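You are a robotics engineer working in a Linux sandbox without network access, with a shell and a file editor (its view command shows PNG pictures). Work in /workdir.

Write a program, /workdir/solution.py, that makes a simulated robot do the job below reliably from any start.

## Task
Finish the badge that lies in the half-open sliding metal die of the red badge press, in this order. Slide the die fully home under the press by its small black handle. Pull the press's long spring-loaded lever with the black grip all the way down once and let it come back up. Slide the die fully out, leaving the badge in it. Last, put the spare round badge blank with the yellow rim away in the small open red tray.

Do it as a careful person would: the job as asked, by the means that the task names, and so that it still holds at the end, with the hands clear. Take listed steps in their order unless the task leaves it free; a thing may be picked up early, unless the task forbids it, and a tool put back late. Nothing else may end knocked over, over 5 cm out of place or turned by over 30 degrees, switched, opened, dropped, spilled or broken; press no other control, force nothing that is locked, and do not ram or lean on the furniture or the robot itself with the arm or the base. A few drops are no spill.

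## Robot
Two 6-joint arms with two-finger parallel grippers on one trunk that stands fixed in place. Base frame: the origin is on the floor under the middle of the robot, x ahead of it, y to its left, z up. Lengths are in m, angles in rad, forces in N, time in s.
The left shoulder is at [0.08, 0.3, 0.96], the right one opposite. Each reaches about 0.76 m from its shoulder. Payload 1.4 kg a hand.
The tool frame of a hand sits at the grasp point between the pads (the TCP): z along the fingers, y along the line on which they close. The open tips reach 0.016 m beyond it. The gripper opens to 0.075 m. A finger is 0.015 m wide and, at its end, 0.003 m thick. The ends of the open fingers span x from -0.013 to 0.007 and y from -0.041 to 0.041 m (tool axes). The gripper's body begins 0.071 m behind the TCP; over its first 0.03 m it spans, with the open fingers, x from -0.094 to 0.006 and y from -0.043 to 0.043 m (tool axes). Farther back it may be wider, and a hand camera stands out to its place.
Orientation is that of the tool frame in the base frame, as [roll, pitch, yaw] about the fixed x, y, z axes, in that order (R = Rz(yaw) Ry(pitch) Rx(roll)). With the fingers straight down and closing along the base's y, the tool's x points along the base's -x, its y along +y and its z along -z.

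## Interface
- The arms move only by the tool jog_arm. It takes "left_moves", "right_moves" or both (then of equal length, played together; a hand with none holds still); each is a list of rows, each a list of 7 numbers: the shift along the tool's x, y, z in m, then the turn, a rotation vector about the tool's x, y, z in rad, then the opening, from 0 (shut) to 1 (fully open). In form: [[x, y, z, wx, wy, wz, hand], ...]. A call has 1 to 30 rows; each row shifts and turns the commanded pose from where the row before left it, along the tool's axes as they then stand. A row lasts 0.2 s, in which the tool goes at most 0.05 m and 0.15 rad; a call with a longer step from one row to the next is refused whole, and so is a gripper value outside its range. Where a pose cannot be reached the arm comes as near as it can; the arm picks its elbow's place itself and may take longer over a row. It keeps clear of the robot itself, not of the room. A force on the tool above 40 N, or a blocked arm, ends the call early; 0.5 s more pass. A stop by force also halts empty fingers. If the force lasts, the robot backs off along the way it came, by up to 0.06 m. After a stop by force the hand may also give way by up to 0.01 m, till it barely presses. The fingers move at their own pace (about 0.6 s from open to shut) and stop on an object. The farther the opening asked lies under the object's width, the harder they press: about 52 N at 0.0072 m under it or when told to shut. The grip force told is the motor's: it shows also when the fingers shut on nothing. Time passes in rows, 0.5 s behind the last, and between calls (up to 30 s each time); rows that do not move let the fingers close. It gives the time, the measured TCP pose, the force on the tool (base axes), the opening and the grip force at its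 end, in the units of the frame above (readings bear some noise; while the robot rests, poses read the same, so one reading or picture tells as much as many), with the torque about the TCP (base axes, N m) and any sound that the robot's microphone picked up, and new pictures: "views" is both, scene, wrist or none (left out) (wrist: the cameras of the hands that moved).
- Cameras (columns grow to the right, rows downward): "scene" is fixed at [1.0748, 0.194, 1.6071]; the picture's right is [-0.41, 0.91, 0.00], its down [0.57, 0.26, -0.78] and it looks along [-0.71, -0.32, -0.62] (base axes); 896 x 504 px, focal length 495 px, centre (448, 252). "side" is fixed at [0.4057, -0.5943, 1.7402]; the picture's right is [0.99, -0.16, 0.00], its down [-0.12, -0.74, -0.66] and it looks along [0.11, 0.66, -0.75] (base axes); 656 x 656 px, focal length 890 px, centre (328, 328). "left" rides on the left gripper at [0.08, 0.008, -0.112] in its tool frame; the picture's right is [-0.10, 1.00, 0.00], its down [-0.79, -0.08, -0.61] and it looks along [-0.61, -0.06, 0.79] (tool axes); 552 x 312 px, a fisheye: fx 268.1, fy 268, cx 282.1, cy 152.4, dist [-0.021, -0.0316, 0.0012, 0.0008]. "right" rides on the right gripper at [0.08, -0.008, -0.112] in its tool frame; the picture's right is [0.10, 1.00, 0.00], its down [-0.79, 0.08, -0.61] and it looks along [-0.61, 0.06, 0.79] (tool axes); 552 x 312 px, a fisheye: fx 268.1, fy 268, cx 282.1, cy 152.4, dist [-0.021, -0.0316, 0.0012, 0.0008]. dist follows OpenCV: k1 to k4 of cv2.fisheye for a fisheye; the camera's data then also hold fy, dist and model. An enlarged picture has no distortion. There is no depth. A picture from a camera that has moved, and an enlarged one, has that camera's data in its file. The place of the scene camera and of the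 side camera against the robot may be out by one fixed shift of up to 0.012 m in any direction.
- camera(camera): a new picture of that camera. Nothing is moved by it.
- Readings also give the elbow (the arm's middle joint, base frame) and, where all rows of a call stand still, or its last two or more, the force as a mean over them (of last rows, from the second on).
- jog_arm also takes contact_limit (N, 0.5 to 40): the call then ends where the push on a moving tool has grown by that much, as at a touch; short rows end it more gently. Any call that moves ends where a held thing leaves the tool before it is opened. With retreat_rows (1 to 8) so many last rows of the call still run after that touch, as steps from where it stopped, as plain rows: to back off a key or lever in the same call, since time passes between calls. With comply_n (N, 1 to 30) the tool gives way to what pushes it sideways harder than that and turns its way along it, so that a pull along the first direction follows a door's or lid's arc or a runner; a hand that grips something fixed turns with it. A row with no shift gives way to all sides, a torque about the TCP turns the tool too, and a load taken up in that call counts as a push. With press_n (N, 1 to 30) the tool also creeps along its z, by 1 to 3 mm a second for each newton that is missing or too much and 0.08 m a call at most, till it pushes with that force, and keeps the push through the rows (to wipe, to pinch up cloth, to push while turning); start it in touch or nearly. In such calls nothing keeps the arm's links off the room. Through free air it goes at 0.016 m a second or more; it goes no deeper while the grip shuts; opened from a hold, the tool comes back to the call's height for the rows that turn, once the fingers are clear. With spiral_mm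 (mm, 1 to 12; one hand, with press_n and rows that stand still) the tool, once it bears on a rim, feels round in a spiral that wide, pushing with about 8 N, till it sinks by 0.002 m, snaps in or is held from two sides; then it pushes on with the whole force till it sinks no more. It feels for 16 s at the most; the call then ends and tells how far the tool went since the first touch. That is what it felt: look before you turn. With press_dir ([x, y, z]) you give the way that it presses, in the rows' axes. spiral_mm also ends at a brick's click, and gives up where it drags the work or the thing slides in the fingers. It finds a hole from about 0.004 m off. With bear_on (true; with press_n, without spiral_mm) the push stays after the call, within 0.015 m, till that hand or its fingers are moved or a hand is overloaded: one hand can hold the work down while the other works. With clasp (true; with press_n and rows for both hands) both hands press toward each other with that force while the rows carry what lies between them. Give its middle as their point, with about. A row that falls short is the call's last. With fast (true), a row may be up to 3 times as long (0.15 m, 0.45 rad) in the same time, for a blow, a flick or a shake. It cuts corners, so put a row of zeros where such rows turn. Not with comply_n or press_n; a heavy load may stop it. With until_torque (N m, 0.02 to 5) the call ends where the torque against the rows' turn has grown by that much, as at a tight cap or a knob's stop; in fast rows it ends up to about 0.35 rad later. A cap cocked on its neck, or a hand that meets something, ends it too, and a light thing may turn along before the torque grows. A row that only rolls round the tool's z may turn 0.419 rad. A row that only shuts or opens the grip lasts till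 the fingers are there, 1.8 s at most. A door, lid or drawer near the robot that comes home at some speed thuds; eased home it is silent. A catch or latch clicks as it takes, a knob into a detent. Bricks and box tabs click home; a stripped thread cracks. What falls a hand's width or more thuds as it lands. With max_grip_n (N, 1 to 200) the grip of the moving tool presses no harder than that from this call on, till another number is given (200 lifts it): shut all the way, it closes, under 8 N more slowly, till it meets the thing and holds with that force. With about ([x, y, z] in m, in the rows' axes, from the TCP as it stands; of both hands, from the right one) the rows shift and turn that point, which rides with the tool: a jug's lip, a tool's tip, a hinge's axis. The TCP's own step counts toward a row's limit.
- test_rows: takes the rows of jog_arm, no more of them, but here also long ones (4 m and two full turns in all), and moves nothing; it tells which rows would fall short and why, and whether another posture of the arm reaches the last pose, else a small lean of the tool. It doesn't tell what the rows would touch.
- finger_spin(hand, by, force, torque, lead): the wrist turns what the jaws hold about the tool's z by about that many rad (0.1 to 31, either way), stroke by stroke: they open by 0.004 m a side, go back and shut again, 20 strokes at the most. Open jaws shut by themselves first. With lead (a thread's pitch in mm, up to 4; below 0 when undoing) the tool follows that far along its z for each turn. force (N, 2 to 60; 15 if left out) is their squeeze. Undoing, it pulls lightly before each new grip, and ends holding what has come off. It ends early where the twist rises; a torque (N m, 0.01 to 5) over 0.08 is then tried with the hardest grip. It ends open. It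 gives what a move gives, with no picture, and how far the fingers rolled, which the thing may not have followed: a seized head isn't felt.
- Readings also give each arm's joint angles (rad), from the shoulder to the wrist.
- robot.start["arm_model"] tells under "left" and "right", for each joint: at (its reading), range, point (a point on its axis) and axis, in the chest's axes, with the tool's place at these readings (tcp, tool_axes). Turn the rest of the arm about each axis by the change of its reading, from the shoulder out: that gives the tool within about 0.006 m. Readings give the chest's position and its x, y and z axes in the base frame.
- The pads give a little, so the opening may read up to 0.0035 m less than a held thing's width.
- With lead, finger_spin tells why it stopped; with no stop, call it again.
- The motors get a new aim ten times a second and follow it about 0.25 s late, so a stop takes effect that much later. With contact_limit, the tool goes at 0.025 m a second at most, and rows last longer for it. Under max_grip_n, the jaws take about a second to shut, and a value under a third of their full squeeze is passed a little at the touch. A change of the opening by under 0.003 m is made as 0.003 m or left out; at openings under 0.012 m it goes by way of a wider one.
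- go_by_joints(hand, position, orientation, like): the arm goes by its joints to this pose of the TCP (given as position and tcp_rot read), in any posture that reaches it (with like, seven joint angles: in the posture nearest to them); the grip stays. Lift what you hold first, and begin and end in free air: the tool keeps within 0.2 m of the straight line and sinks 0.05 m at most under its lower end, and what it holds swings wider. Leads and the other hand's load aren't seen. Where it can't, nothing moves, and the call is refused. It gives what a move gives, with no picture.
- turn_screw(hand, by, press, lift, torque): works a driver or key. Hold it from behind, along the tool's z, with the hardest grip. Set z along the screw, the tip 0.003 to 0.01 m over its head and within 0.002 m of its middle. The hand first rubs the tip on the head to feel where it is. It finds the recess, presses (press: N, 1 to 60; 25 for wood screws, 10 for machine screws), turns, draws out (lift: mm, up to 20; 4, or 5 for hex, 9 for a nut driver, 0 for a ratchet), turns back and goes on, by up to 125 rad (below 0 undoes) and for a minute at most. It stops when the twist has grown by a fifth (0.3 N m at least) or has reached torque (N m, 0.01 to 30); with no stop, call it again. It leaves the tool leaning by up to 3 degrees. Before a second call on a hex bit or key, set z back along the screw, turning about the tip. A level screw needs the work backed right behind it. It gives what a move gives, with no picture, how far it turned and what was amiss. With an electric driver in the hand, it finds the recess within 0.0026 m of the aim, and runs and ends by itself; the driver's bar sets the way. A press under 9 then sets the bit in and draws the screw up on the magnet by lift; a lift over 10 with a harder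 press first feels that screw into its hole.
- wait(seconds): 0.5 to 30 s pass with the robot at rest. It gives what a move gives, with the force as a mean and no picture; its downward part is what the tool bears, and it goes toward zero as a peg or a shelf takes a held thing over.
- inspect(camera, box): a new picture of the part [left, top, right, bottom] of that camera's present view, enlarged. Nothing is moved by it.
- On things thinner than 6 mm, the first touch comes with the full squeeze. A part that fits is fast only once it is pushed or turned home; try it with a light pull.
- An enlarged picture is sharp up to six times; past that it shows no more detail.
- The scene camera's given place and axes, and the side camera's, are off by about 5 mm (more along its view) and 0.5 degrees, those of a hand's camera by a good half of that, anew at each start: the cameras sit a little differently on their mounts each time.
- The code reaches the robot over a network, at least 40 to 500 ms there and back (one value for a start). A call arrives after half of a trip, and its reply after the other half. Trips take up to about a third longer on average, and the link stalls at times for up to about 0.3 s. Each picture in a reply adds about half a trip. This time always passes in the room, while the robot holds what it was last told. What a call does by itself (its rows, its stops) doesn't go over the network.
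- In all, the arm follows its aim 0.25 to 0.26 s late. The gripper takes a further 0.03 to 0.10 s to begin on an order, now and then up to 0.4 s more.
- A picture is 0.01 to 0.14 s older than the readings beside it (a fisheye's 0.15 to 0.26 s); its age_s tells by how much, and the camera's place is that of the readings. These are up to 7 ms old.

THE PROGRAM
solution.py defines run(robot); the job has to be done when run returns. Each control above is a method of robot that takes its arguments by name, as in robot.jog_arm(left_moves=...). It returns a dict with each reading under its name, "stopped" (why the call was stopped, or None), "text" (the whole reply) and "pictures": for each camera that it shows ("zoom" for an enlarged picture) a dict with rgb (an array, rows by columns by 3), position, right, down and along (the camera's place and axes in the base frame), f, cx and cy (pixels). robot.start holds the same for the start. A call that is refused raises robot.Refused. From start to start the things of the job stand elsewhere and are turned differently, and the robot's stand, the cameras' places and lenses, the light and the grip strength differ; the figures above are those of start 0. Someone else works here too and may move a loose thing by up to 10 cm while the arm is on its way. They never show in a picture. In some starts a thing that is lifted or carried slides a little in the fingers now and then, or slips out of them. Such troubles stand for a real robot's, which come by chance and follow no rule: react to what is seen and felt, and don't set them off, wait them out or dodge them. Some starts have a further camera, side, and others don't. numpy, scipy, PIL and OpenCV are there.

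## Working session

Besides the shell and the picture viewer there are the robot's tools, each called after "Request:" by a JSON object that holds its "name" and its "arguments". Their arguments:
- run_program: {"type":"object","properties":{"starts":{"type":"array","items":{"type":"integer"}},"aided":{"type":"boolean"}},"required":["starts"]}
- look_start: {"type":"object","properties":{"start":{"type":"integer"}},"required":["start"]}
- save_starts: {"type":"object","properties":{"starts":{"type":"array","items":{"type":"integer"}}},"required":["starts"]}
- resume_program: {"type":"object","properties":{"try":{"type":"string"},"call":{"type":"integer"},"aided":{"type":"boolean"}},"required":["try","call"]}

Start 0 reads:
t: 0.0
left_position: [0.3971, 0.3019, 0.8848]
left_tcp_rot: [-3.135, 0.002, -3.138]
left_wrist_force: [-0.5, -1.0, -0.4]
left_ft_torque: [0.01, 0.03, -0.02]
left_gripper_width: 0.075
left_grip_force: 0.1
left_joint angles: [-0.009, 0.466, 0.0, 1.628, 1.044, 1.564, -0.005]
left_elbow: [0.199, 0.3008, 1.1959]
right_position: [0.3958, -0.3027, 0.8841]
right_tcp_rot: [-3.135, -0.005, -3.14]
right_wrist_force: [0.0, 0.0, 0.6]
right_ft_torque: [0.04, 0.0, -0.03]
right_gripper_width: 0.075
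right_grip_force: 0.0
right_joint angles: [-0.003, 0.468, 0.0, 1.63, 1.049, 1.578, -0.003]
right_elbow: [0.1989, -0.2998, 1.1959]
chest position: [-0.0, -0.0, 0.96]
chest axes: [[1.0, 0.0, 0.0], [0.0, 1.0, 0.0], [0.0, 0.0, 1.0]]
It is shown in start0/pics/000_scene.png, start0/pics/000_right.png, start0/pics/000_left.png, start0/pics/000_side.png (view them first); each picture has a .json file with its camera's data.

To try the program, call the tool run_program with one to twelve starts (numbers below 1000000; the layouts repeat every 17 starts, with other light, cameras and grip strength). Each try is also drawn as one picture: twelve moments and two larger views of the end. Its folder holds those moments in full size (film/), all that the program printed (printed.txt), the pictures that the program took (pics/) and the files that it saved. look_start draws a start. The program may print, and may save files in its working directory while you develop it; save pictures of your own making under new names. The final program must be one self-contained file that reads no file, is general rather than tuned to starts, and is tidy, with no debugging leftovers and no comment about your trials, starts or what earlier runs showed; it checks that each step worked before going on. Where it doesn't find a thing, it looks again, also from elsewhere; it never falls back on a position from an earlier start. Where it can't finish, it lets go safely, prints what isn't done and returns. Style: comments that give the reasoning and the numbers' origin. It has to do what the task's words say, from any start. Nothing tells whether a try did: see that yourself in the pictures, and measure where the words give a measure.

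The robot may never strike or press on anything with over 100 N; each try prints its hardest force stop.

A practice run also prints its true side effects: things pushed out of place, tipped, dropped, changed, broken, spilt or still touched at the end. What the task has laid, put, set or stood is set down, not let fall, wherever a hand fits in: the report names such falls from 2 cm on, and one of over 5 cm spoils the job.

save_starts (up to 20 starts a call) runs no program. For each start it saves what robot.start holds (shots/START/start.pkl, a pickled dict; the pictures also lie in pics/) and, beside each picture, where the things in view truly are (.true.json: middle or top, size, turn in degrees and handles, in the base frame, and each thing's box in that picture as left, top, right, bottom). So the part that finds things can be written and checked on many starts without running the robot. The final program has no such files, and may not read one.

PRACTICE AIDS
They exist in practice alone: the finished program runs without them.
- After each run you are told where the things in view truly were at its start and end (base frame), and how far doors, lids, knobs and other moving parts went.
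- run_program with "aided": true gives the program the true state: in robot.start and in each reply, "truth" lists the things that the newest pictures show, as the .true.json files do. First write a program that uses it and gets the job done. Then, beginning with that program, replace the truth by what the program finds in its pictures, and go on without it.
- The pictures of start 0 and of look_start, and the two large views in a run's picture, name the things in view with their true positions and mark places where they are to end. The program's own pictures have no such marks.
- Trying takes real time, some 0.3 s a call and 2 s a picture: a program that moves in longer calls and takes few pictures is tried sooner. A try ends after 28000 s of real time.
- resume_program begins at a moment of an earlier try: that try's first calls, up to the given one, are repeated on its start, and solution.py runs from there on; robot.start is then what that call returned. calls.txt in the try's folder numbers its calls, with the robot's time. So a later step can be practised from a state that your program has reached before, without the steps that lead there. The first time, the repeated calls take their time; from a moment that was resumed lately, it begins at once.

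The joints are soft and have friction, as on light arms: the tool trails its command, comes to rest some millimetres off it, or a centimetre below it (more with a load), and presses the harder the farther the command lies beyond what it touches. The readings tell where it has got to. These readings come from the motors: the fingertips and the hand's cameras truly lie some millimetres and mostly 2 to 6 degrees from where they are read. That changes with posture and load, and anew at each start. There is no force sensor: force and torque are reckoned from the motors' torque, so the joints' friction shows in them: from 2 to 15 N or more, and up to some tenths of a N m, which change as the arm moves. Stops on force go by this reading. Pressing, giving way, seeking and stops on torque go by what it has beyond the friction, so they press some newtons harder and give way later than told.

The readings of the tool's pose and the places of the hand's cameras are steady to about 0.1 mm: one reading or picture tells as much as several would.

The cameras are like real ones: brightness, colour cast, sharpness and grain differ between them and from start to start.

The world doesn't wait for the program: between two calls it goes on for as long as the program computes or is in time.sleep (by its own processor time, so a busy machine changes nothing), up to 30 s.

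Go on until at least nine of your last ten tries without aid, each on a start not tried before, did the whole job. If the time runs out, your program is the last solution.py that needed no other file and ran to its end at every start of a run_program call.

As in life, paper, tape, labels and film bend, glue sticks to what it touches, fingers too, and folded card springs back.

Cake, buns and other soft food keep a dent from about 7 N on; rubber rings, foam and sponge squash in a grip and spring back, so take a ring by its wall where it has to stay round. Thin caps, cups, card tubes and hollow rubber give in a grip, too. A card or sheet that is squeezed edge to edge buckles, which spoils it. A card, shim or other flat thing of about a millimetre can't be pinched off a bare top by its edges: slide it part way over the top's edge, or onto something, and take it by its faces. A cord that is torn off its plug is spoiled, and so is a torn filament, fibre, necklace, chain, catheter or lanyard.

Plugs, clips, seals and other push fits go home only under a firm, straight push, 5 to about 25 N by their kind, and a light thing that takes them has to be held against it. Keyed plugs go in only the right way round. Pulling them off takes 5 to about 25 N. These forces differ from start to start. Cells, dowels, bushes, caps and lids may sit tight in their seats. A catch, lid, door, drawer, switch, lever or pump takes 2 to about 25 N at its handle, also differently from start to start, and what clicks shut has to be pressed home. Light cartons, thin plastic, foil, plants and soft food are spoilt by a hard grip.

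```bash
cd /workdir; ls -laR . | head -50; cat start0/pics/*.json; nproc; python3 -c "import cv2, numpy, scipy; print(cv2.__version__, numpy.__version__, scipy.__version__)"
```

```text
.:
total 16
drwxr-xr-x  4 agent agent 4096 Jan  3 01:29 .
drwxr-xr-x 22 root  root  4096 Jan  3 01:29 ..
drwxr-xr-x  2 agent agent 4096 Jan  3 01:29 pics
drwxr-xr-x  3 agent agent 4096 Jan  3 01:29 start0

./pics:
total 8
drwxr-xr-x 2 agent agent 4096 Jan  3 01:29 .
drwxr-xr-x 4 agent agent 4096 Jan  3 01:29 ..

./start0:
total 12
drwxr-xr-x 3 agent agent 4096 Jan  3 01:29 .
drwxr-xr-x 4 agent agent 4096 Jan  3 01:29 ..
drwxr-xr-x 2 agent agent 4096 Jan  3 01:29 pics

./start0/pics:
total 2140
drwxr-xr-x 2 agent agent   4096 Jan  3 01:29 .
drwxr-xr-x 3 agent agent   4096 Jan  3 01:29 ..
-rw-r--r-- 1 agent agent    274 Jan  1  1970 000_left.json
-rw-r--r-- 1 agent agent 237585 Jan  1  1970 000_left.png
-rw-r--r-- 1 agent agent    276 Jan  1  1970 000_right.json
-rw-r--r-- 1 agent agent 275152 Jan  1  1970 000_right.png
-rw-r--r-- 1 agent agent    196 Jan  1  1970 000_scene.json
-rw-r--r-- 1 agent agent 794401 Jan  1  1970 000_scene.png
-rw-r--r-- 1 agent agent    197 Jan  1  1970 000_side.json
-rw-r--r-- 1 agent agent 850993 Jan  1  1970 000_side.png
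{"position": [0.316, 0.3101, 0.9965], "right": [0.095, 0.9955, -0.0072], "down": [0.7857, -0.0705, 0.6146], "along": [0.6113, -0.0641, -0.7888], "f": 268.1, "cx": 282.1, "cy": 152.4, "fy": 268.0, "dist": [-0.021, -0.0316, 0.0012, 0.0008], "model": "fisheye", "age_s": 0.165}{"position": [0.3164, -0.3095, 0.9952], "right": [-0.0986, 0.9951, -0.0071], "down": [0.7899, 0.0826, 0.6077], "along": [0.6053, 0.0543, -0.7941], "f": 268.1, "cx": 282.1, "cy": 152.4, "fy": 268.0, "dist": [-0.021, -0.0316, 0.0012, 0.0008], "model": "fisheye", "age_s": 0.239}{"position": [1.0748, 0.194, 1.6071], "right": [-0.4124, 0.911, 0.0], "down": [0.5664, 0.2564, -0.7833], "along": [-0.7135, -0.3231, -0.6217], "f": 495.0, "cx": 448.0, "cy": 252.0, "age_s": 0.106}{"position": [0.4057, -0.5943, 1.7402], "right": [0.9867, -0.1626, 0.0], "down": [-0.1216, -0.7376, -0.6642], "along": [0.108, 0.6554, -0.7476], "f": 890.2, "cx": 328.0, "cy": 328.0, "age_s": 0.07}2
4.12.0 2.3.5 1.16.1
```

View /workdir/start0/pics/000_scene.png

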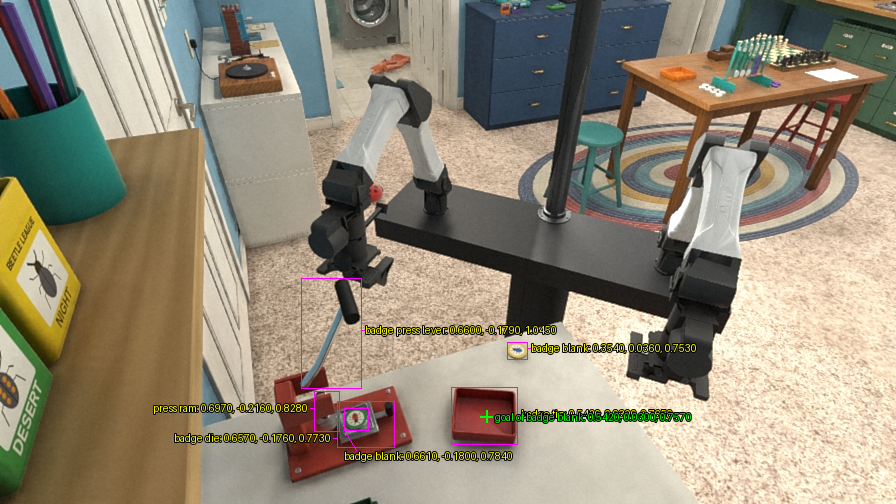

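View /workdir/start0/pics/000_side.png

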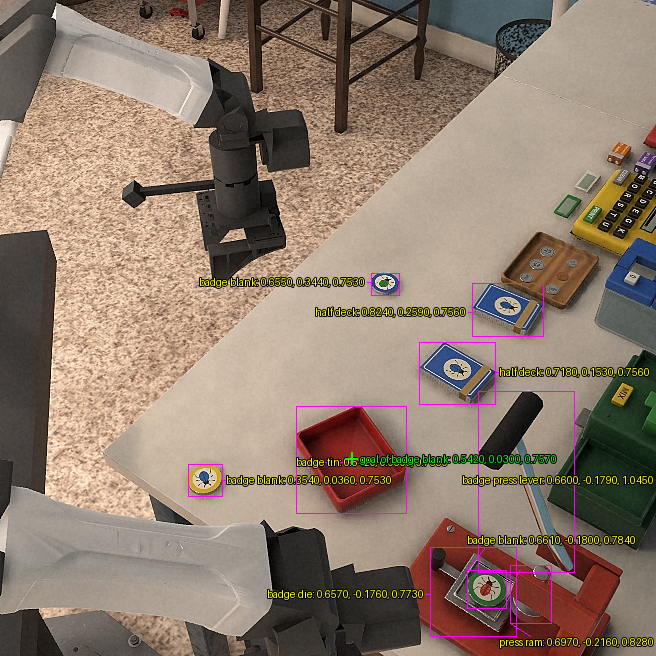

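View /workdir/start0/pics/000_left.png

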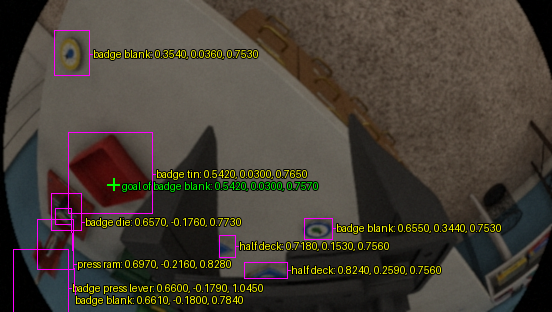

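View /workdir/start0/pics/000_right.png

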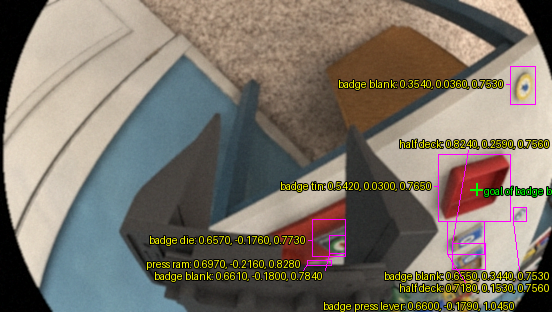

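Request:
{"name": "save_starts", "arguments": {"starts": [0,1,2,3,4,5,6,7,8,9,10,11,12,13,14,15,16]}}

```text
shots/0: start.pkl, pics/000_scene.true.json, pics/000_right.true.json, pics/000_left.true.json, pics/000_side.true.json
shots/1: start.pkl, pics/000_scene.true.json, pics/000_right.true.json, pics/000_left.true.json, pics/000_side.true.json
shots/2: start.pkl, pics/000_scene.true.json, pics/000_right.true.json, pics/000_left.true.json, pics/000_side.true.json
shots/3: start.pkl, pics/000_scene.true.json, pics/000_right.true.json, pics/000_left.true.json, pics/000_side.true.json
shots/4: start.pkl, pics/000_scene.true.json, pics/000_right.true.json, pics/000_left.true.json, pics/000_side.true.json
shots/5: start.pkl, pics/000_scene.true.json, pics/000_right.true.json, pics/000_left.true.json, pics/000_side.true.json
shots/6: start.pkl, pics/000_scene.true.json, pics/000_right.true.json, pics/000_left.true.json, pics/000_side.true.json
shots/7: start.pkl, pics/000_scene.true.json, pics/000_right.true.json, pics/000_left.true.json, pics/000_side.true.json
shots/8: start.pkl, pics/000_scene.true.json, pics/000_right.true.json, pics/000_left.true.json, pics/000_side.true.json
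shots/9: start.pkl, pics/000_scene.true.json, pics/000_right.true.json, pics/000_left.true.json, pics/000_side.true.json
shots/10: start.pkl, pics/000_scene.true.json, pics/000_right.true.json, pics/000_left.true.json, pics/000_side.true.json
shots/11: start.pkl, pics/000_scene.true.json, pics/000_right.true.json, pics/000_left.true.json, pics/000_side.true.json
shots/12: start.pkl, pics/000_scene.true.json, pics/000_right.true.json, pics/000_left.true.json, pics/000_side.true.json
shots/13: start.pkl, pics/000_scene.true.json, pics/000_right.true.json, pics/000_left.true.json, pics/000_side.true.json
shots/14: start.pkl, pics/000_scene.true.json, pics/000_right.true.json, pics/000_left.true.json, pics/000_side.true.json
shots/15: start.pkl, pics/000_scene.true.json, pics/000_right.true.json, pics/000_left.true.json, pics/000_side.true.json
shots/16: start.pkl, pics/000_scene.true.json, pics/000_right.true.json, pics/000_left.true.json, pics/000_side.true.json
```

```bash
cd /workdir; ls shots/0 shots/0/pics; cat shots/0/pics/000_scene.true.json; echo; cat shots/0/pics/000_side.true.json; python3 -c "
import pickle
s=pickle.load(open('shots/0/start.pkl','rb'))
for k,v in s.items():
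    if k=='pictures':
        for c,p in v.items(): print(c,{a:(b if a!='rgb' else b.shape) for a,b in p.items()})
    else: print(k,repr(v))
"
```

```text
shots/0:
pics
start.pkl

shots/0/pics:
000_left.json
000_left.png
000_left.true.json
000_right.json
000_right.png
000_right.true.json
000_scene.json
000_scene.png
000_scene.true.json
000_side.json
000_side.png
000_side.true.json
{"time_s": 0.0, "things": [{"name": "badge die", "centre": [0.657, -0.176, 0.773], "handles": [[0.616, -0.135, 0.786]], "moves": "slides", "axis": [-0.71, 0.71, 0.0], "now": 0.05, "shut_open": [0.0, 0.085], "box": [337, 401, 394, 447]}, {"name": "badge press lever", "centre": [0.66, -0.179, 1.045], "handles": [[0.647, -0.166, 1.08]], "moves": "turns", "axis": [-0.71, -0.71, 0.0], "pivot": [0.711, -0.23, 0.91], "now": -0.0, "shut_open": [0.0, 60.0], "box": [301, 278, 361, 388]}, {"name": "badge blank", "centre": [0.354, 0.036, 0.753], "size": [0.044, 0.044, 0.006], "yaw": -168.0, "tilt": 0, "foot_top_z": [0.75, 0.756], "box": [507, 342, 527, 359]}, {"name": "badge tin", "centre": [0.542, 0.03, 0.765], "size": [0.12, 0.1, 0.03], "yaw": 110.0, "tilt": 0, "foot_top_z": [0.75, 0.78], "box": [451, 387, 517, 444]}, {"name": "badge blank", "centre": [0.655, 0.344, 0.753], "size": [0.044, 0.044, 0.006], "yaw": -45.0, "tilt": 0, "foot_top_z": [0.75, 0.756]}, {"name": "badge blank", "centre": [0.661, -0.18, 0.784], "size": [0.044, 0.044, 0.006], "yaw": -45.0, "tilt": 0, "foot_top_z": [0.781, 0.787], "box": [344, 408, 368, 430]}, {"name": "press ram", "centre": [0.697, -0.216, 0.828], "moves": "slides", "axis": [0.0, 0.0, -1.0], "now": 0.0, "shut_open": [-0.001, 0.022], "box": [314, 391, 339, 431]}, {"name": "half deck", "centre": [0.718, 0.153, 0.756], "size": [0.063, 0.088, 0.013], "yaw": -139.0, "tilt":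 0, "foot_top_z": [0.75, 0.763]}, {"name": "half deck", "centre": [0.824, 0.259, 0.756], "size": [0.063, 0.088, 0.013], "yaw": -131.0, "tilt": 0, "foot_top_z": [0.75, 0.763]}]}
{"time_s": 0.0, "things": [{"name": "badge die", "centre": [0.657, -0.176, 0.773], "handles": [[0.616, -0.135, 0.786]], "moves": "slides", "axis": [-0.71, 0.71, 0.0], "now": 0.05, "shut_open": [0.0, 0.085], "box": [430, 547, 516, 636]}, {"name": "badge press lever", "centre": [0.66, -0.179, 1.045], "handles": [[0.647, -0.166, 1.08]], "moves": "turns", "axis": [-0.71, -0.71, 0.0], "pivot": [0.711, -0.23, 0.91], "now": -0.0, "shut_open": [0.0, 60.0], "box": [478, 391, 574, 572]}, {"name": "badge blank", "centre": [0.354, 0.036, 0.753], "size": [0.044, 0.044, 0.006], "yaw": -168.0, "tilt": 0, "foot_top_z": [0.75, 0.756], "box": [188, 464, 222, 496]}, {"name": "badge tin", "centre": [0.542, 0.03, 0.765], "size": [0.12, 0.1, 0.03], "yaw": 110.0, "tilt": 0, "foot_top_z": [0.75, 0.78], "box": [296, 406, 406, 513]}, {"name": "badge blank", "centre": [0.655, 0.344, 0.753], "size": [0.044, 0.044, 0.006], "yaw": -45.0, "tilt": 0, "foot_top_z": [0.75, 0.756], "box": [371, 273, 399, 295]}, {"name": "badge blank", "centre": [0.661, -0.18, 0.784], "size": [0.044, 0.044, 0.006], "yaw": -45.0, "tilt": 0, "foot_top_z": [0.781, 0.787], "box": [467, 570, 506, 608]}, {"name": "press ram", "centre": [0.697, -0.216, 0.828], "moves": "slides", "axis": [0.0, 0.0, -1.0], "now": 0.0, "shut_open": [-0.001, 0.022], "box": [510, 565, 551, 623]}, {"name": "half deck", "centre": [0.718, 0.153, 0.756], "size": [0.063, 0.088, 0.013], "yaw": -139.0, "tilt": 0, "foot_top_z": [0.75, 0.763], "box": [419, 342, 495, 404]}, {"name": "half deck", "centre": [0.824, 0.259, 0.756], "size": [0.063, 0.088, 0.013], "yaw": -131.0, "tilt": 0, "foot_top_z":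 [0.75, 0.763], "box": [472, 283, 543, 336]}]}stopped None
text 't: 0.0\nleft_position: [0.3971, 0.3019, 0.8848]\nleft_tcp_rot: [-3.135, 0.002, -3.138]\nleft_wrist_force: [-0.5, -1.0, -0.4]\nleft_ft_torque: [0.01, 0.03, -0.02]\nleft_gripper_width: 0.075\nleft_grip_force: 0.1\nleft_joint angles: [-0.009, 0.466, 0.0, 1.628, 1.044, 1.564, -0.005]\nleft_elbow: [0.199, 0.3008, 1.1959]\nright_position: [0.3958, -0.3027, 0.8841]\nright_tcp_rot: [-3.135, -0.005, -3.14]\nright_wrist_force: [0.0, 0.0, 0.6]\nright_ft_torque: [0.04, 0.0, -0.03]\nright_gripper_width: 0.075\nright_grip_force: 0.0\nright_joint angles: [-0.003, 0.468, 0.0, 1.63, 1.049, 1.578, -0.003]\nright_elbow: [0.1989, -0.2998, 1.1959]\nchest position: [-0.0, -0.0, 0.96]\nchest axes: [[1.0, 0.0, 0.0], [0.0, 1.0, 0.0], [0.0, 0.0, 1.0]]'
t 0.0
left_position [0.3971, 0.3019, 0.8848]
left_tcp_rot [-3.135, 0.002, -3.138]
left_wrist_force [-0.5, -1.0, -0.4]
left_ft_torque [0.01, 0.03, -0.02]
left_gripper_width 0.075
left_grip_force 0.1
left_joint angles [-0.009, 0.466, 0.0, 1.628, 1.044, 1.564, -0.005]
left_elbow [0.199, 0.3008, 1.1959]
right_position [0.3958, -0.3027, 0.8841]
right_tcp_rot [-3.135, -0.005, -3.14]
right_wrist_force [0.0, 0.0, 0.6]
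right_ft_torque [0.04, 0.0, -0.03]
right_gripper_width 0.075
right_grip_force 0.0
right_joint angles [-0.003, 0.468, 0.0, 1.63, 1.049, 1.578, -0.003]
right_elbow [0.1989, -0.2998, 1.1959]
chest position [-0.0, -0.0, 0.96]
chest axes [[1.0, 0.0, 0.0], [0.0, 1.0, 0.0], [0.0, 0.0, 1.0]]
scene {'position': array([1.0748, 0.194 , 1.6071]), 'right': array([-0.4124,  0.911 ,  0.    ]), 'down': array([ 0.5664,  0.2564, -0.7833]), 'along': array([-0.7135, -0.3231, -0.6217]), 'f': 495.0, 'cx': 448.0, 'cy': 252.0, 'age_s': 0.106, 'rgb': (504, 896, 3)}
right {'position': array([ 0.3164, -0.3095,  0.9952]), 'right': array([-0.0986,  0.9951, -0.0071]), 'down': array([0.7899, 0.0826, 0.6077]), 'along': array([ 0.6053,  0.0543, -0.7941]), 'f': 268.1, 'cx': 282.1, 'cy': 152.4, 'fy': 268.0, 'dist': array([-0.021 , -0.0316,  0.0012,  0.0008]), 'model': 'fisheye', 'age_s': 0.239, 'rgb': (312, 552, 3)}
left {'position': array([0.316 , 0.3101, 0.9965]), 'right': array([ 0.095 ,  0.9955, -0.0072]), 'down': array([ 0.7857, -0.0705,  0.6146]), 'along': array([ 0.6113, -0.0641, -0.7888]), 'f': 268.1, 'cx': 282.1, 'cy': 152.4, 'fy': 268.0, 'dist': array([-0.021 , -0.0316,  0.0012,  0.0008]), 'model': 'fisheye', 'age_s': 0.165, 'rgb': (312, 552, 3)}
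side {'position': array([ 0.4057, -0.5943,  1.7402]), 'right': array([ 0.9867, -0.1626,  0.    ]), 'down': array([-0.1216, -0.7376, -0.6642]), 'along': array([ 0.108 ,  0.6554, -0.7476]), 'f': 890.2, 'cx': 328.0, 'cy': 328.0, 'age_s': 0.07, 'rgb': (656, 656, 3)}
arm_model {'left': {'at': [-0.00803, 0.46583, 0.0, 1.62892, 1.04423, 1.56364, -0.00541], 'range': [[-2.58309, 3.01942], [-1.53589, 2.05949], [0.0, 0.0], [0.03491, 3.05433], [-1.53589, 1.53589], [0.03491, 3.10669], [-2.05949, 2.05949]], 'point': [[0.06, 0.3, -0.0409], [0.08, 0.3001, 0.0], [0.08, 0.3001, 0.0], [0.1986, 0.3011, 0.2359], [0.4407, 0.3031, 0.1653], [0.4804, 0.3034, 0.0914], [0.441, 0.3028, 0.056]], 'axis': [[0.0, 0.0, -1.0], [-0.0081, 1.0, 0.0], [0.0, 0.0, 0.0], [-0.0081, 1.0, 0.0], [-0.0081, 1.0, 0.0], [1.0, 0.0081, 0.0026], [-0.0026, 0.0071, 1.0]], 'slides': [False, False, False, False, False, False, False], 'tcp': [0.3973, 0.3018, -0.0752], 'tool_axes': [[-1.0, -0.0026, -0.0026], [-0.0026, 1.0, -0.0071], [0.0026, -0.0071, -1.0]]}, 'right': {'at': [-0.00349, 0.46775, 0.0, 1.63014, 1.04842, 1.57795, -0.00436], 'range': [[-2.58309, 3.01942], [-1.53589, 2.05949], [0.0, 0.0], [0.03491, 3.05433], [-1.53589, 1.53589], [0.03491, 3.10669], [-2.05949, 2.05949]], 'point': [[0.06, -0.3, -0.0409], [0.08, -0.3, 0.0], [0.08, -0.3, 0.0], [0.199, -0.3005, 0.2356], [0.441, -0.3013, 0.1642], [0.4801, -0.3015, 0.09], [0.4404, -0.3016, 0.0549]], 'axis': [[0.0, 0.0, 1.0], [0.0035, 1.0, 0.0], [0.0, 0.0, 0.0], [0.0035, 1.0, 0.0], [0.0035, 1.0, 0.0], [-1.0, 0.0035, 0.0048], [-0.0048, -0.0072, -1.0]], 'slides': [False, False, False, False, False, False, False], 'tcp': [0.3958, -0.3026, -0.0759], 'tool_axes': [[-1.0, -0.0009, 0.0048], [-0.0009, 1.0, -0.0072], [-0.0048, -0.0072, -1.0]]}}
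```

```bash
cd /workdir; cat > summ.py <<'E'
import json,pickle,glob,numpy as np,sys
def truth(s):
    T={}
    for f in sorted(glob.glob(f'shots/{s}/pics/*.true.json')):
        for t in json.load(open(f))['things']:
            key=(t['name'],tuple(t['centre']))
            T.setdefault(key,dict(t,cams=[]))
            if 'box' in t: T[key]['cams'].append(f.split('_')[-1].split('.')[0])
    return list(T.values())
if __name__=='__main__':
  for s in map(int,sys.argv[1:]):
    st=pickle.load(open(f'shots/{s}/start.pkl','rb'))
    print('==',s,st['left_position'],st['right_position'],st['chest position'],{c:(p['rgb'].shape[:2],p['f'],np.round(p['position'],2).tolist()) for c,p in st['pictures'].items() if c in('scene','side')})
    for t in truth(s):
        if t['name']=='half deck': continue
        print('   ',t['name'],t['centre'],t.get('handles',''),t.get('axis',''),t.get('pivot',''),t.get('now',''),t.get('shut_open',''),t.get('size',''),t.get('yaw',''),''.join(c[:2]+',' for c in t['cams']))
E
python3 summ.py $(seq 0 16)
```

```text
== 0 [0.3971, 0.3019, 0.8848] [0.3958, -0.3027, 0.8841] [-0.0, -0.0, 0.96] {'scene': ((504, 896), 495.0, [1.07, 0.19, 1.61]), 'side': ((656, 656), 890.2, [0.41, -0.59, 1.74])}
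    badge die [0.657, -0.176, 0.773] [[0.616, -0.135, 0.786]] [-0.71, 0.71, 0.0]  0.05 [0.0, 0.085]   le,ri,sc,si,
    badge press lever [0.66, -0.179, 1.045] [[0.647, -0.166, 1.08]] [-0.71, -0.71, 0.0] [0.711, -0.23, 0.91] -0.0 [0.0, 60.0]   le,ri,sc,si,
    badge blank [0.354, 0.036, 0.753]      [0.044, 0.044, 0.006] -168.0 le,ri,sc,si,
    badge tin [0.542, 0.03, 0.765]      [0.12, 0.1, 0.03] 110.0 le,ri,sc,si,
    badge blank [0.655, 0.344, 0.753]      [0.044, 0.044, 0.006] -45.0 le,ri,si,
    badge blank [0.661, -0.18, 0.784]      [0.044, 0.044, 0.006] -45.0 le,ri,sc,si,
    press ram [0.697, -0.216, 0.828]  [0.0, 0.0, -1.0]  0.0 [-0.001, 0.022]   le,ri,sc,si,
== 1 [0.3971, 0.3005, 0.8855] [0.3968, -0.2974, 0.8841] [0.0, -0.0001, 0.9597] {'scene': ((504, 896), 485.8, [0.23, -0.53, 1.72]), 'side': ((656, 656), 634.2, [0.97, 0.24, 1.72])}
    badge die [0.657, -0.106, 0.773] [[0.616, -0.064, 0.786]] [-0.71, 0.71, 0.0]  0.05 [0.0, 0.085]   le,sc,si,
    badge press lever [0.66, -0.108, 1.045] [[0.647, -0.095, 1.08]] [-0.71, -0.71, 0.0] [0.711, -0.159, 0.91] -0.0 [0.0, 60.0]   le,ri,sc,si,
    badge blank [0.465, 0.059, 0.753]      [0.044, 0.044, 0.006] 150.0 le,ri,sc,si,
    badge tin [0.586, 0.105, 0.765]      [0.12, 0.1, 0.03] -79.0 le,ri,sc,si,
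    badge blank [0.655, 0.334, 0.753]      [0.044, 0.044, 0.006] -45.0 le,ri,sc,si,
    badge blank [0.661, -0.11, 0.784]      [0.044, 0.044, 0.006] -45.0 le,sc,si,
    press ram [0.697, -0.145, 0.828]  [0.0, 0.0, -1.0]  0.0 [-0.001, 0.022]   le,sc,si,
    night drawer [0.589, 0.218, 0.489] [[0.474, 0.333, 0.484]] [-0.71, 0.71, 0.0]  0.0 [0.0, 0.27]   ri,
== 2 [0.3963, 0.2981, 0.8891] [0.3972, -0.3021, 0.8872] [0.0001, 0.0, 0.9601] {'scene': ((504, 896), 544.4, [0.99, 0.17, 1.68]), 'side': ((656, 656), 798.5, [0.37, -0.63, 1.68])}
    badge die [0.622, -0.141, 0.773] [[0.581, -0.1, 0.786]] [-0.71, 0.71, 0.0]  0.05 [0.0, 0.085]   le,ri,sc,si,
    badge press lever [0.624, -0.144, 1.045] [[0.612, -0.131, 1.08]] [-0.71, -0.71, 0.0] [0.675, -0.194, 0.91] -0.0 [0.0, 60.0]   le,ri,sc,si,
    badge blank [0.327, 0.163, 0.753]      [0.044, 0.044, 0.006] 136.0 le,sc,si,
    badge tin [0.502, -0.024, 0.765]      [0.12, 0.1, 0.03] 144.0 le,ri,sc,si,
    badge blank [0.555, 0.315, 0.753]      [0.044, 0.044, 0.006] -45.0 le,ri,si,
    badge blank [0.626, -0.145, 0.784]      [0.044, 0.044, 0.006] -45.0 le,sc,si,
    press ram [0.661, -0.18, 0.828]  [0.0, 0.0, -1.0]  0.0 [-0.001, 0.022]   le,ri,sc,si,
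    night drawer [0.553, 0.182, 0.489] [[0.439, 0.297, 0.484]] [-0.71, 0.71, 0.0]  0.0 [0.0, 0.27]   ri,
== 3 [0.3929, 0.3015, 0.8893] [0.3938, -0.3025, 0.8846] [0.0001, -0.0001, 0.9599] {'scene': ((504, 896), 692.4, [1.36, 0.77, 2.16]), 'side': ((656, 656), 677.1, [1.09, 0.2, 1.61])}
    badge die [0.657, -0.106, 0.773] [[0.616, -0.064, 0.786]] [-0.71, 0.71, 0.0]  0.05 [0.0, 0.085]   le,sc,si,
    badge press lever [0.66, -0.108, 1.045] [[0.647, -0.095, 1.08]] [-0.71, -0.71, 0.0] [0.711, -0.159, 0.91] -0.0 [0.0, 60.0]   le,ri,sc,si,
    badge blank [0.459, 0.247, 0.753]      [0.044, 0.044, 0.006] -157.0 le,ri,sc,si,
    badge tin [0.482, 0.011, 0.765]      [0.12, 0.1, 0.03] -22.0 le,ri,sc,si,
    badge blank [0.565, 0.425, 0.753]      [0.044, 0.044, 0.006] -45.0 ri,sc,si,
    badge blank [0.661, -0.11, 0.784]      [0.044, 0.044, 0.006] -45.0 le,sc,si,
    press ram [0.697, -0.145, 0.828]  [0.0, 0.0, -1.0]  0.0 [-0.001, 0.022]   le,ri,sc,si,
== 4 [0.3969, 0.3033, 0.8852] [0.3992, -0.2994, 0.8847] [0.0001, -0.0001, 0.9599] {'scene': ((504, 896), 692.4, [1.45, 0.76, 2.02]), 'side': ((656, 656), 598.6, [1.06, 0.16, 1.58])}
    badge die [0.586, -0.106, 0.773] [[0.545, -0.064, 0.786]] [-0.71, 0.71, 0.0]  0.05 [0.0, 0.085]   le,ri,sc,si,
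    badge press lever [0.589, -0.108, 1.045] [[0.576, -0.095, 1.08]] [-0.71, -0.71, 0.0] [0.64, -0.159, 0.91] -0.0 [0.0, 60.0]   le,ri,sc,si,
    badge blank [0.392, 0.204, 0.753]      [0.044, 0.044, 0.006] 44.0 le,ri,sc,si,
    badge tin [0.532, 0.081, 0.765]      [0.12, 0.1, 0.03] -102.0 le,ri,sc,si,
    badge blank [0.523, 0.396, 0.753]      [0.044, 0.044, 0.006] -45.0 ri,sc,si,
    press ram [0.626, -0.145, 0.828]  [0.0, 0.0, -1.0]  0.0 [-0.001, 0.022]   le,sc,
    badge blank [0.59, -0.11, 0.784]      [0.044, 0.044, 0.006] -45.0 le,sc,si,
== 5 [0.3988, 0.2972, 0.8856] [0.3931, -0.3033, 0.8842] [-0.0, 0.0001, 0.9599] {'scene': ((504, 896), 692.4, [0.37, -0.5, 1.78]), 'side': ((656, 656), 893.9, [1.13, 0.45, 1.97])}
    badge die [0.657, -0.176, 0.773] [[0.616, -0.135, 0.786]] [-0.71, 0.71, 0.0]  0.05 [0.0, 0.085]   le,ri,sc,si,
    badge press lever [0.66, -0.179, 1.045] [[0.647, -0.166, 1.08]] [-0.71, -0.71, 0.0] [0.711, -0.23, 0.91] -0.0 [0.0, 60.0]   le,ri,sc,si,
    badge blank [0.479, -0.052, 0.753]      [0.044, 0.044, 0.006] -124.0 le,ri,sc,si,
    badge tin [0.568, 0.128, 0.765]      [0.12, 0.1, 0.03] 73.0 le,ri,sc,si,
    badge blank [0.645, 0.274, 0.753]      [0.044, 0.044, 0.006] -45.0 le,ri,sc,si,
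    badge blank [0.661, -0.18, 0.784]      [0.044, 0.044, 0.006] -45.0 le,sc,si,
    press ram [0.697, -0.216, 0.828]  [0.0, 0.0, -1.0]  0.0 [-0.001, 0.022]   le,ri,sc,si,
== 6 [0.3967, 0.2969, 0.8852] [0.3974, -0.3026, 0.8843] [0.0, 0.0001, 0.96] {'scene': ((504, 896), 472.1, [1.11, 0.12, 1.59]), 'side': ((656, 656), 901.2, [1.58, 0.78, 1.86])}
    badge die [0.657, -0.176, 0.773] [[0.616, -0.135, 0.786]] [-0.71, 0.71, 0.0]  0.05 [0.0, 0.085]   le,ri,sc,si,
    badge press lever [0.66, -0.179, 1.045] [[0.647, -0.166, 1.08]] [-0.71, -0.71, 0.0] [0.711, -0.23, 0.91] -0.0 [0.0, 60.0]   le,ri,sc,si,
    badge blank [0.414, 0.1, 0.753]      [0.044, 0.044, 0.006] -89.0 le,ri,sc,si,
    badge tin [0.595, 0.013, 0.765]      [0.12, 0.1, 0.03] 128.0 le,ri,sc,si,
    badge blank [0.658, 0.261, 0.753]      [0.044, 0.044, 0.006] -45.0 le,ri,sc,si,
    badge blank [0.661, -0.18, 0.784]      [0.044, 0.044, 0.006] -45.0 le,ri,sc,si,
    press ram [0.697, -0.216, 0.828]  [0.0, 0.0, -1.0]  0.0 [-0.001, 0.022]   le,ri,sc,si,
== 7 [0.3973, 0.3012, 0.8849] [0.3974, -0.3028, 0.8843] [0.0, -0.0001, 0.9601] {'scene': ((504, 896), 513.9, [1.07, 0.3, 1.53]), 'side': ((656, 656), 836.2, [0.37, 1.03, 1.71])}
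    badge die [0.622, -0.141, 0.773] [[0.581, -0.1, 0.786]] [-0.71, 0.71, 0.0]  0.05 [0.0, 0.085]   le,sc,si,
    badge press lever [0.624, -0.144, 1.045] [[0.612, -0.131, 1.08]] [-0.71, -0.71, 0.0] [0.675, -0.194, 0.91] -0.0 [0.0, 60.0]   le,ri,sc,si,
    badge blank [0.302, 0.175, 0.753]      [0.044, 0.044, 0.006] 180.0 le,sc,si,
    badge tin [0.417, 0.1, 0.765]      [0.12, 0.1, 0.03] -119.0 le,ri,sc,si,
    badge blank [0.516, 0.403, 0.753]      [0.044, 0.044, 0.006] -45.0 le,ri,
    badge blank [0.626, -0.145, 0.784]      [0.044, 0.044, 0.006] -45.0 le,sc,si,
    press ram [0.661, -0.18, 0.828]  [0.0, 0.0, -1.0]  0.0 [-0.001, 0.022]   le,sc,si,
    night drawer [0.553, 0.182, 0.489] [[0.439, 0.297, 0.484]] [-0.71, 0.71, 0.0]  0.0 [0.0, 0.27]   ri,
== 8 [0.3961, 0.3028, 0.8851] [0.3975, -0.2991, 0.8844] [-0.0001, 0.0, 0.96] {'scene': ((504, 896), 506.5, [1.0, 0.22, 1.63]), 'side': ((656, 656), 847.6, [0.09, 0.85, 1.87])}
    badge die [0.586, -0.106, 0.773] [[0.545, -0.064, 0.786]] [-0.71, 0.71, 0.0]  0.05 [0.0, 0.085]   le,ri,sc,si,
    badge press lever [0.589, -0.108, 1.045] [[0.576, -0.095, 1.08]] [-0.71, -0.71, 0.0] [0.64, -0.159, 0.91] -0.0 [0.0, 60.0]   le,ri,sc,si,
    badge blank [0.304, 0.161, 0.753]      [0.044, 0.044, 0.006] 122.0 le,ri,sc,si,
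    badge tin [0.49, 0.069, 0.765]      [0.12, 0.1, 0.03] -135.0 le,ri,sc,si,
    badge blank [0.471, 0.448, 0.753]      [0.044, 0.044, 0.006] -45.0 le,ri,sc,
    press ram [0.626, -0.145, 0.828]  [0.0, 0.0, -1.0]  0.0 [-0.001, 0.022]   le,sc,si,
    badge blank [0.59, -0.11, 0.784]      [0.044, 0.044, 0.006] -45.0 le,sc,si,
    night drawer [0.518, 0.218, 0.489] [[0.403, 0.333, 0.484]] [-0.71, 0.71, 0.0]  0.0 [0.0, 0.27]   ri,
== 9 [0.3965, 0.2991, 0.8852] [0.398, -0.2991, 0.8846] [0.0002, 0.0001, 0.96] {'scene': ((504, 896), 666.2, [0.41, -0.6, 1.73]), 'side': ((656, 656), 723.5, [1.02, 0.26, 1.64])}
    badge die [0.622, -0.141, 0.773] [[0.581, -0.1, 0.786]] [-0.71, 0.71, 0.0]  0.05 [0.0, 0.085]   le,sc,si,
    badge press lever [0.624, -0.144, 1.045] [[0.612, -0.131, 1.08]] [-0.71, -0.71, 0.0] [0.675, -0.194, 0.91] -0.0 [0.0, 60.0]   le,ri,sc,si,
    badge blank [0.295, 0.218, 0.753]      [0.044, 0.044, 0.006] -133.0 le,sc,si,
    badge tin [0.429, 0.011, 0.765]      [0.12, 0.1, 0.03] -62.0 le,ri,sc,si,
    badge blank [0.558, 0.361, 0.753]      [0.044, 0.044, 0.006] -45.0 le,ri,sc,
    badge blank [0.626, -0.145, 0.784]      [0.044, 0.044, 0.006] -45.0 le,sc,si,
    press ram [0.661, -0.18, 0.828]  [0.0, 0.0, -1.0]  0.0 [-0.001, 0.022]   le,sc,si,
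    night drawer [0.553, 0.182, 0.489] [[0.439, 0.297, 0.484]] [-0.71, 0.71, 0.0]  0.0 [0.0, 0.27]   ri,
== 10 [0.3993, 0.303, 0.8848] [0.3948, -0.2997, 0.8843] [-0.0, -0.0, 0.9602] {'scene': ((504, 896), 533.8, [0.98, 0.34, 1.64]), 'side': ((656, 656), 895.2, [0.64, 0.93, 1.83])}
    badge die [0.622, -0.141, 0.773] [[0.581, -0.1, 0.786]] [-0.71, 0.71, 0.0]  0.05 [0.0, 0.085]   le,sc,si,
    badge press lever [0.624, -0.144, 1.045] [[0.612, -0.131, 1.08]] [-0.71, -0.71, 0.0] [0.675, -0.194, 0.91] -0.0 [0.0, 60.0]   le,ri,sc,si,
    badge blank [0.296, 0.206, 0.753]      [0.044, 0.044, 0.006] -131.0 le,sc,si,
    badge tin [0.498, 0.051, 0.765]      [0.12, 0.1, 0.03] 138.0 le,ri,sc,si,
    badge blank [0.61, 0.369, 0.753]      [0.044, 0.044, 0.006] -45.0 le,ri,
    badge blank [0.626, -0.145, 0.784]      [0.044, 0.044, 0.006] -45.0 le,sc,si,
    press ram [0.661, -0.18, 0.828]  [0.0, 0.0, -1.0]  0.0 [-0.001, 0.022]   le,ri,sc,si,
    night drawer [0.553, 0.182, 0.489] [[0.439, 0.297, 0.484]] [-0.71, 0.71, 0.0]  0.0 [0.0, 0.27]   ri,
== 11 [0.3965, 0.3015, 0.8844] [0.3978, -0.3028, 0.8842] [0.0, 0.0001, 0.96] {'scene': ((504, 896), 680.8, [0.48, 1.06, 1.66]), 'side': ((656, 656), 664.2, [1.05, 0.21, 1.63])}
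    badge die [0.622, -0.141, 0.773] [[0.581, -0.1, 0.786]] [-0.71, 0.71, 0.0]  0.05 [0.0, 0.085]   le,sc,si,
    badge press lever [0.624, -0.144, 1.045] [[0.612, -0.131, 1.08]] [-0.71, -0.71, 0.0] [0.675, -0.194, 0.91] -0.0 [0.0, 60.0]   le,ri,sc,si,
    badge blank [0.262, 0.142, 0.753]      [0.044, 0.044, 0.006] 71.0 le,sc,si,
    badge tin [0.49, 0.138, 0.765]      [0.12, 0.1, 0.03] -134.0 le,ri,sc,si,
    badge blank [0.549, 0.371, 0.753]      [0.044, 0.044, 0.006] -45.0 le,ri,si,
    badge blank [0.626, -0.145, 0.784]      [0.044, 0.044, 0.006] -45.0 le,sc,si,
    press ram [0.661, -0.18, 0.828]  [0.0, 0.0, -1.0]  0.0 [-0.001, 0.022]   le,ri,sc,si,
    night drawer [0.553, 0.182, 0.489] [[0.439, 0.297, 0.484]] [-0.71, 0.71, 0.0]  0.0 [0.0, 0.27]   ri,
== 12 [0.3979, 0.2973, 0.8852] [0.3974, -0.3025, 0.8844] [0.0, 0.0, 0.96] {'scene': ((504, 896), 692.4, [1.19, 0.34, 1.92]), 'side': ((656, 656), 901.2, [0.44, -0.53, 1.76])}
    badge die [0.622, -0.141, 0.773] [[0.581, -0.1, 0.786]] [-0.71, 0.71, 0.0]  0.05 [0.0, 0.085]   le,sc,si,
    badge press lever [0.624, -0.144, 1.045] [[0.612, -0.131, 1.08]] [-0.71, -0.71, 0.0] [0.675, -0.194, 0.91] -0.0 [0.0, 60.0]   le,ri,sc,si,
    badge blank [0.332, 0.081, 0.753]      [0.044, 0.044, 0.006] -38.0 le,ri,sc,si,
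    badge tin [0.483, -0.005, 0.765]      [0.12, 0.1, 0.03] -65.0 le,ri,sc,si,
    badge blank [0.558, 0.317, 0.753]      [0.044, 0.044, 0.006] -45.0 le,ri,si,
    badge blank [0.626, -0.145, 0.784]      [0.044, 0.044, 0.006] -45.0 le,sc,si,
    press ram [0.661, -0.18, 0.828]  [0.0, 0.0, -1.0]  0.0 [-0.001, 0.022]   le,ri,sc,si,
    night drawer [0.553, 0.182, 0.489] [[0.439, 0.297, 0.484]] [-0.71, 0.71, 0.0]  0.0 [0.0, 0.27]   ri,
== 13 [0.3979, 0.2989, 0.8841] [0.394, -0.3029, 0.8843] [-0.0002, -0.0001, 0.9601] {'scene': ((504, 896), 531.3, [1.02, 0.39, 1.54]), 'side': ((656, 656), 901.2, [0.56, 0.79, 1.98])}
    badge die [0.622, -0.141, 0.773] [[0.581, -0.1, 0.786]] [-0.71, 0.71, 0.0]  0.05 [0.0, 0.085]   le,sc,si,
    badge press lever [0.624, -0.144, 1.045] [[0.612, -0.131, 1.08]] [-0.71, -0.71, 0.0] [0.675, -0.194, 0.91] -0.0 [0.0, 60.0]   le,ri,sc,si,
    badge blank [0.331, 0.187, 0.753]      [0.044, 0.044, 0.006] 19.0 le,ri,sc,si,
    badge tin [0.466, 0.008, 0.765]      [0.12, 0.1, 0.03] 132.0 le,ri,sc,si,
    badge blank [0.544, 0.375, 0.753]      [0.044, 0.044, 0.006] -45.0 le,ri,
    badge blank [0.626, -0.145, 0.784]      [0.044, 0.044, 0.006] -45.0 le,sc,si,
    press ram [0.661, -0.18, 0.828]  [0.0, 0.0, -1.0]  0.0 [-0.001, 0.022]   le,ri,sc,si,
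    night drawer [0.553, 0.182, 0.489] [[0.439, 0.297, 0.484]] [-0.71, 0.71, 0.0]  0.0 [0.0, 0.27]   ri,
== 14 [0.3961, 0.2976, 0.8864] [0.3965, -0.3028, 0.8842] [-0.0002, -0.0, 0.96] {'scene': ((504, 896), 546.6, [0.98, 0.09, 1.7]), 'side': ((656, 656), 901.2, [0.51, -0.51, 1.77])}
    badge die [0.622, -0.141, 0.773] [[0.581, -0.1, 0.786]] [-0.71, 0.71, 0.0]  0.05 [0.0, 0.085]   le,sc,si,
    badge press lever [0.624, -0.144, 1.045] [[0.612, -0.131, 1.08]] [-0.71, -0.71, 0.0] [0.675, -0.194, 0.91] -0.0 [0.0, 60.0]   le,ri,sc,si,
    badge blank [0.323, 0.032, 0.753]      [0.044, 0.044, 0.006] -56.0 le,ri,sc,si,
    badge tin [0.485, -0.03, 0.765]      [0.12, 0.1, 0.03] -91.0 le,ri,sc,si,
    badge blank [0.601, 0.318, 0.753]      [0.044, 0.044, 0.006] -45.0 le,ri,si,
    badge blank [0.626, -0.145, 0.784]      [0.044, 0.044, 0.006] -45.0 le,sc,si,
    press ram [0.661, -0.18, 0.828]  [0.0, 0.0, -1.0]  0.0 [-0.001, 0.022]   le,ri,sc,si,
    night drawer [0.553, 0.182, 0.489] [[0.439, 0.297, 0.484]] [-0.71, 0.71, 0.0]  0.0 [0.0, 0.27]   ri,
== 15 [0.3967, 0.3003, 0.8847] [0.3967, -0.3028, 0.8845] [-0.0001, -0.0001, 0.9601] {'scene': ((504, 896), 507.2, [0.96, 0.14, 1.68]), 'side': ((656, 656), 901.2, [1.3, 0.67, 2.2])}
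    badge die [0.586, -0.106, 0.773] [[0.545, -0.064, 0.786]] [-0.71, 0.71, 0.0]  0.05 [0.0, 0.085]   le,ri,sc,si,
    badge press lever [0.589, -0.108, 1.045] [[0.576, -0.095, 1.08]] [-0.71, -0.71, 0.0] [0.64, -0.159, 0.91] -0.0 [0.0, 60.0]   le,ri,sc,si,
    badge blank [0.376, 0.018, 0.753]      [0.044, 0.044, 0.006] 4.0 le,ri,sc,si,
    badge tin [0.466, 0.141, 0.765]      [0.12, 0.1, 0.03] -27.0 le,ri,sc,si,
    badge blank [0.569, 0.351, 0.753]      [0.044, 0.044, 0.006] -45.0 le,ri,sc,si,
    press ram [0.626, -0.145, 0.828]  [0.0, 0.0, -1.0]  0.0 [-0.001, 0.022]   le,sc,si,
    badge blank [0.59, -0.11, 0.784]      [0.044, 0.044, 0.006] -45.0 le,sc,si,
    night drawer [0.518, 0.218, 0.489] [[0.403, 0.333, 0.484]] [-0.71, 0.71, 0.0]  0.0 [0.0, 0.27]   ri,
== 16 [0.3972, 0.3032, 0.8851] [0.3974, -0.2993, 0.8842] [0.0001, 0.0, 0.9601] {'scene': ((504, 896), 692.4, [0.13, -0.65, 2.06]), 'side': ((656, 656), 777.2, [0.9, 0.17, 1.75])}
    badge die [0.622, -0.141, 0.773] [[0.581, -0.1, 0.786]] [-0.71, 0.71, 0.0]  0.05 [0.0, 0.085]   le,ri,sc,si,
    badge press lever [0.624, -0.144, 1.045] [[0.612, -0.131, 1.08]] [-0.71, -0.71, 0.0] [0.675, -0.194, 0.91] -0.0 [0.0, 60.0]   le,ri,sc,si,
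    badge blank [0.391, 0.132, 0.753]      [0.044, 0.044, 0.006] -65.0 le,ri,sc,si,
    badge tin [0.443, -0.008, 0.765]      [0.12, 0.1, 0.03] 75.0 le,ri,sc,si,
    badge blank [0.547, 0.307, 0.753]      [0.044, 0.044, 0.006] -45.0 le,ri,sc,
    badge blank [0.626, -0.145, 0.784]      [0.044, 0.044, 0.006] -45.0 le,sc,si,
    press ram [0.661, -0.18, 0.828]  [0.0, 0.0, -1.0]  0.0 [-0.001, 0.022]   le,ri,sc,si,
    night drawer [0.553, 0.182, 0.489] [[0.439, 0.297, 0.484]] [-0.71, 0.71, 0.0]  0.0 [0.0, 0.27]   ri,
```

```bash
cd /workdir; python3 -c "
from PIL import Image
import glob
for name,rng in (('a',range(0,6)),('b',range(6,12)),('c',range(12,17))):
    M=Image.new('RGB',(896*2,504*3))
    for i,s in enumerate(rng):
        im=Image.open(f'shots/{s}/pics/000_scene.png'); im.thumbnail((896,504)); M.paste(im,((i%2)*896,(i//2)*504))
    M.save(f'pics/m_scene_{name}.png')
"
```

```text
(no output)
```

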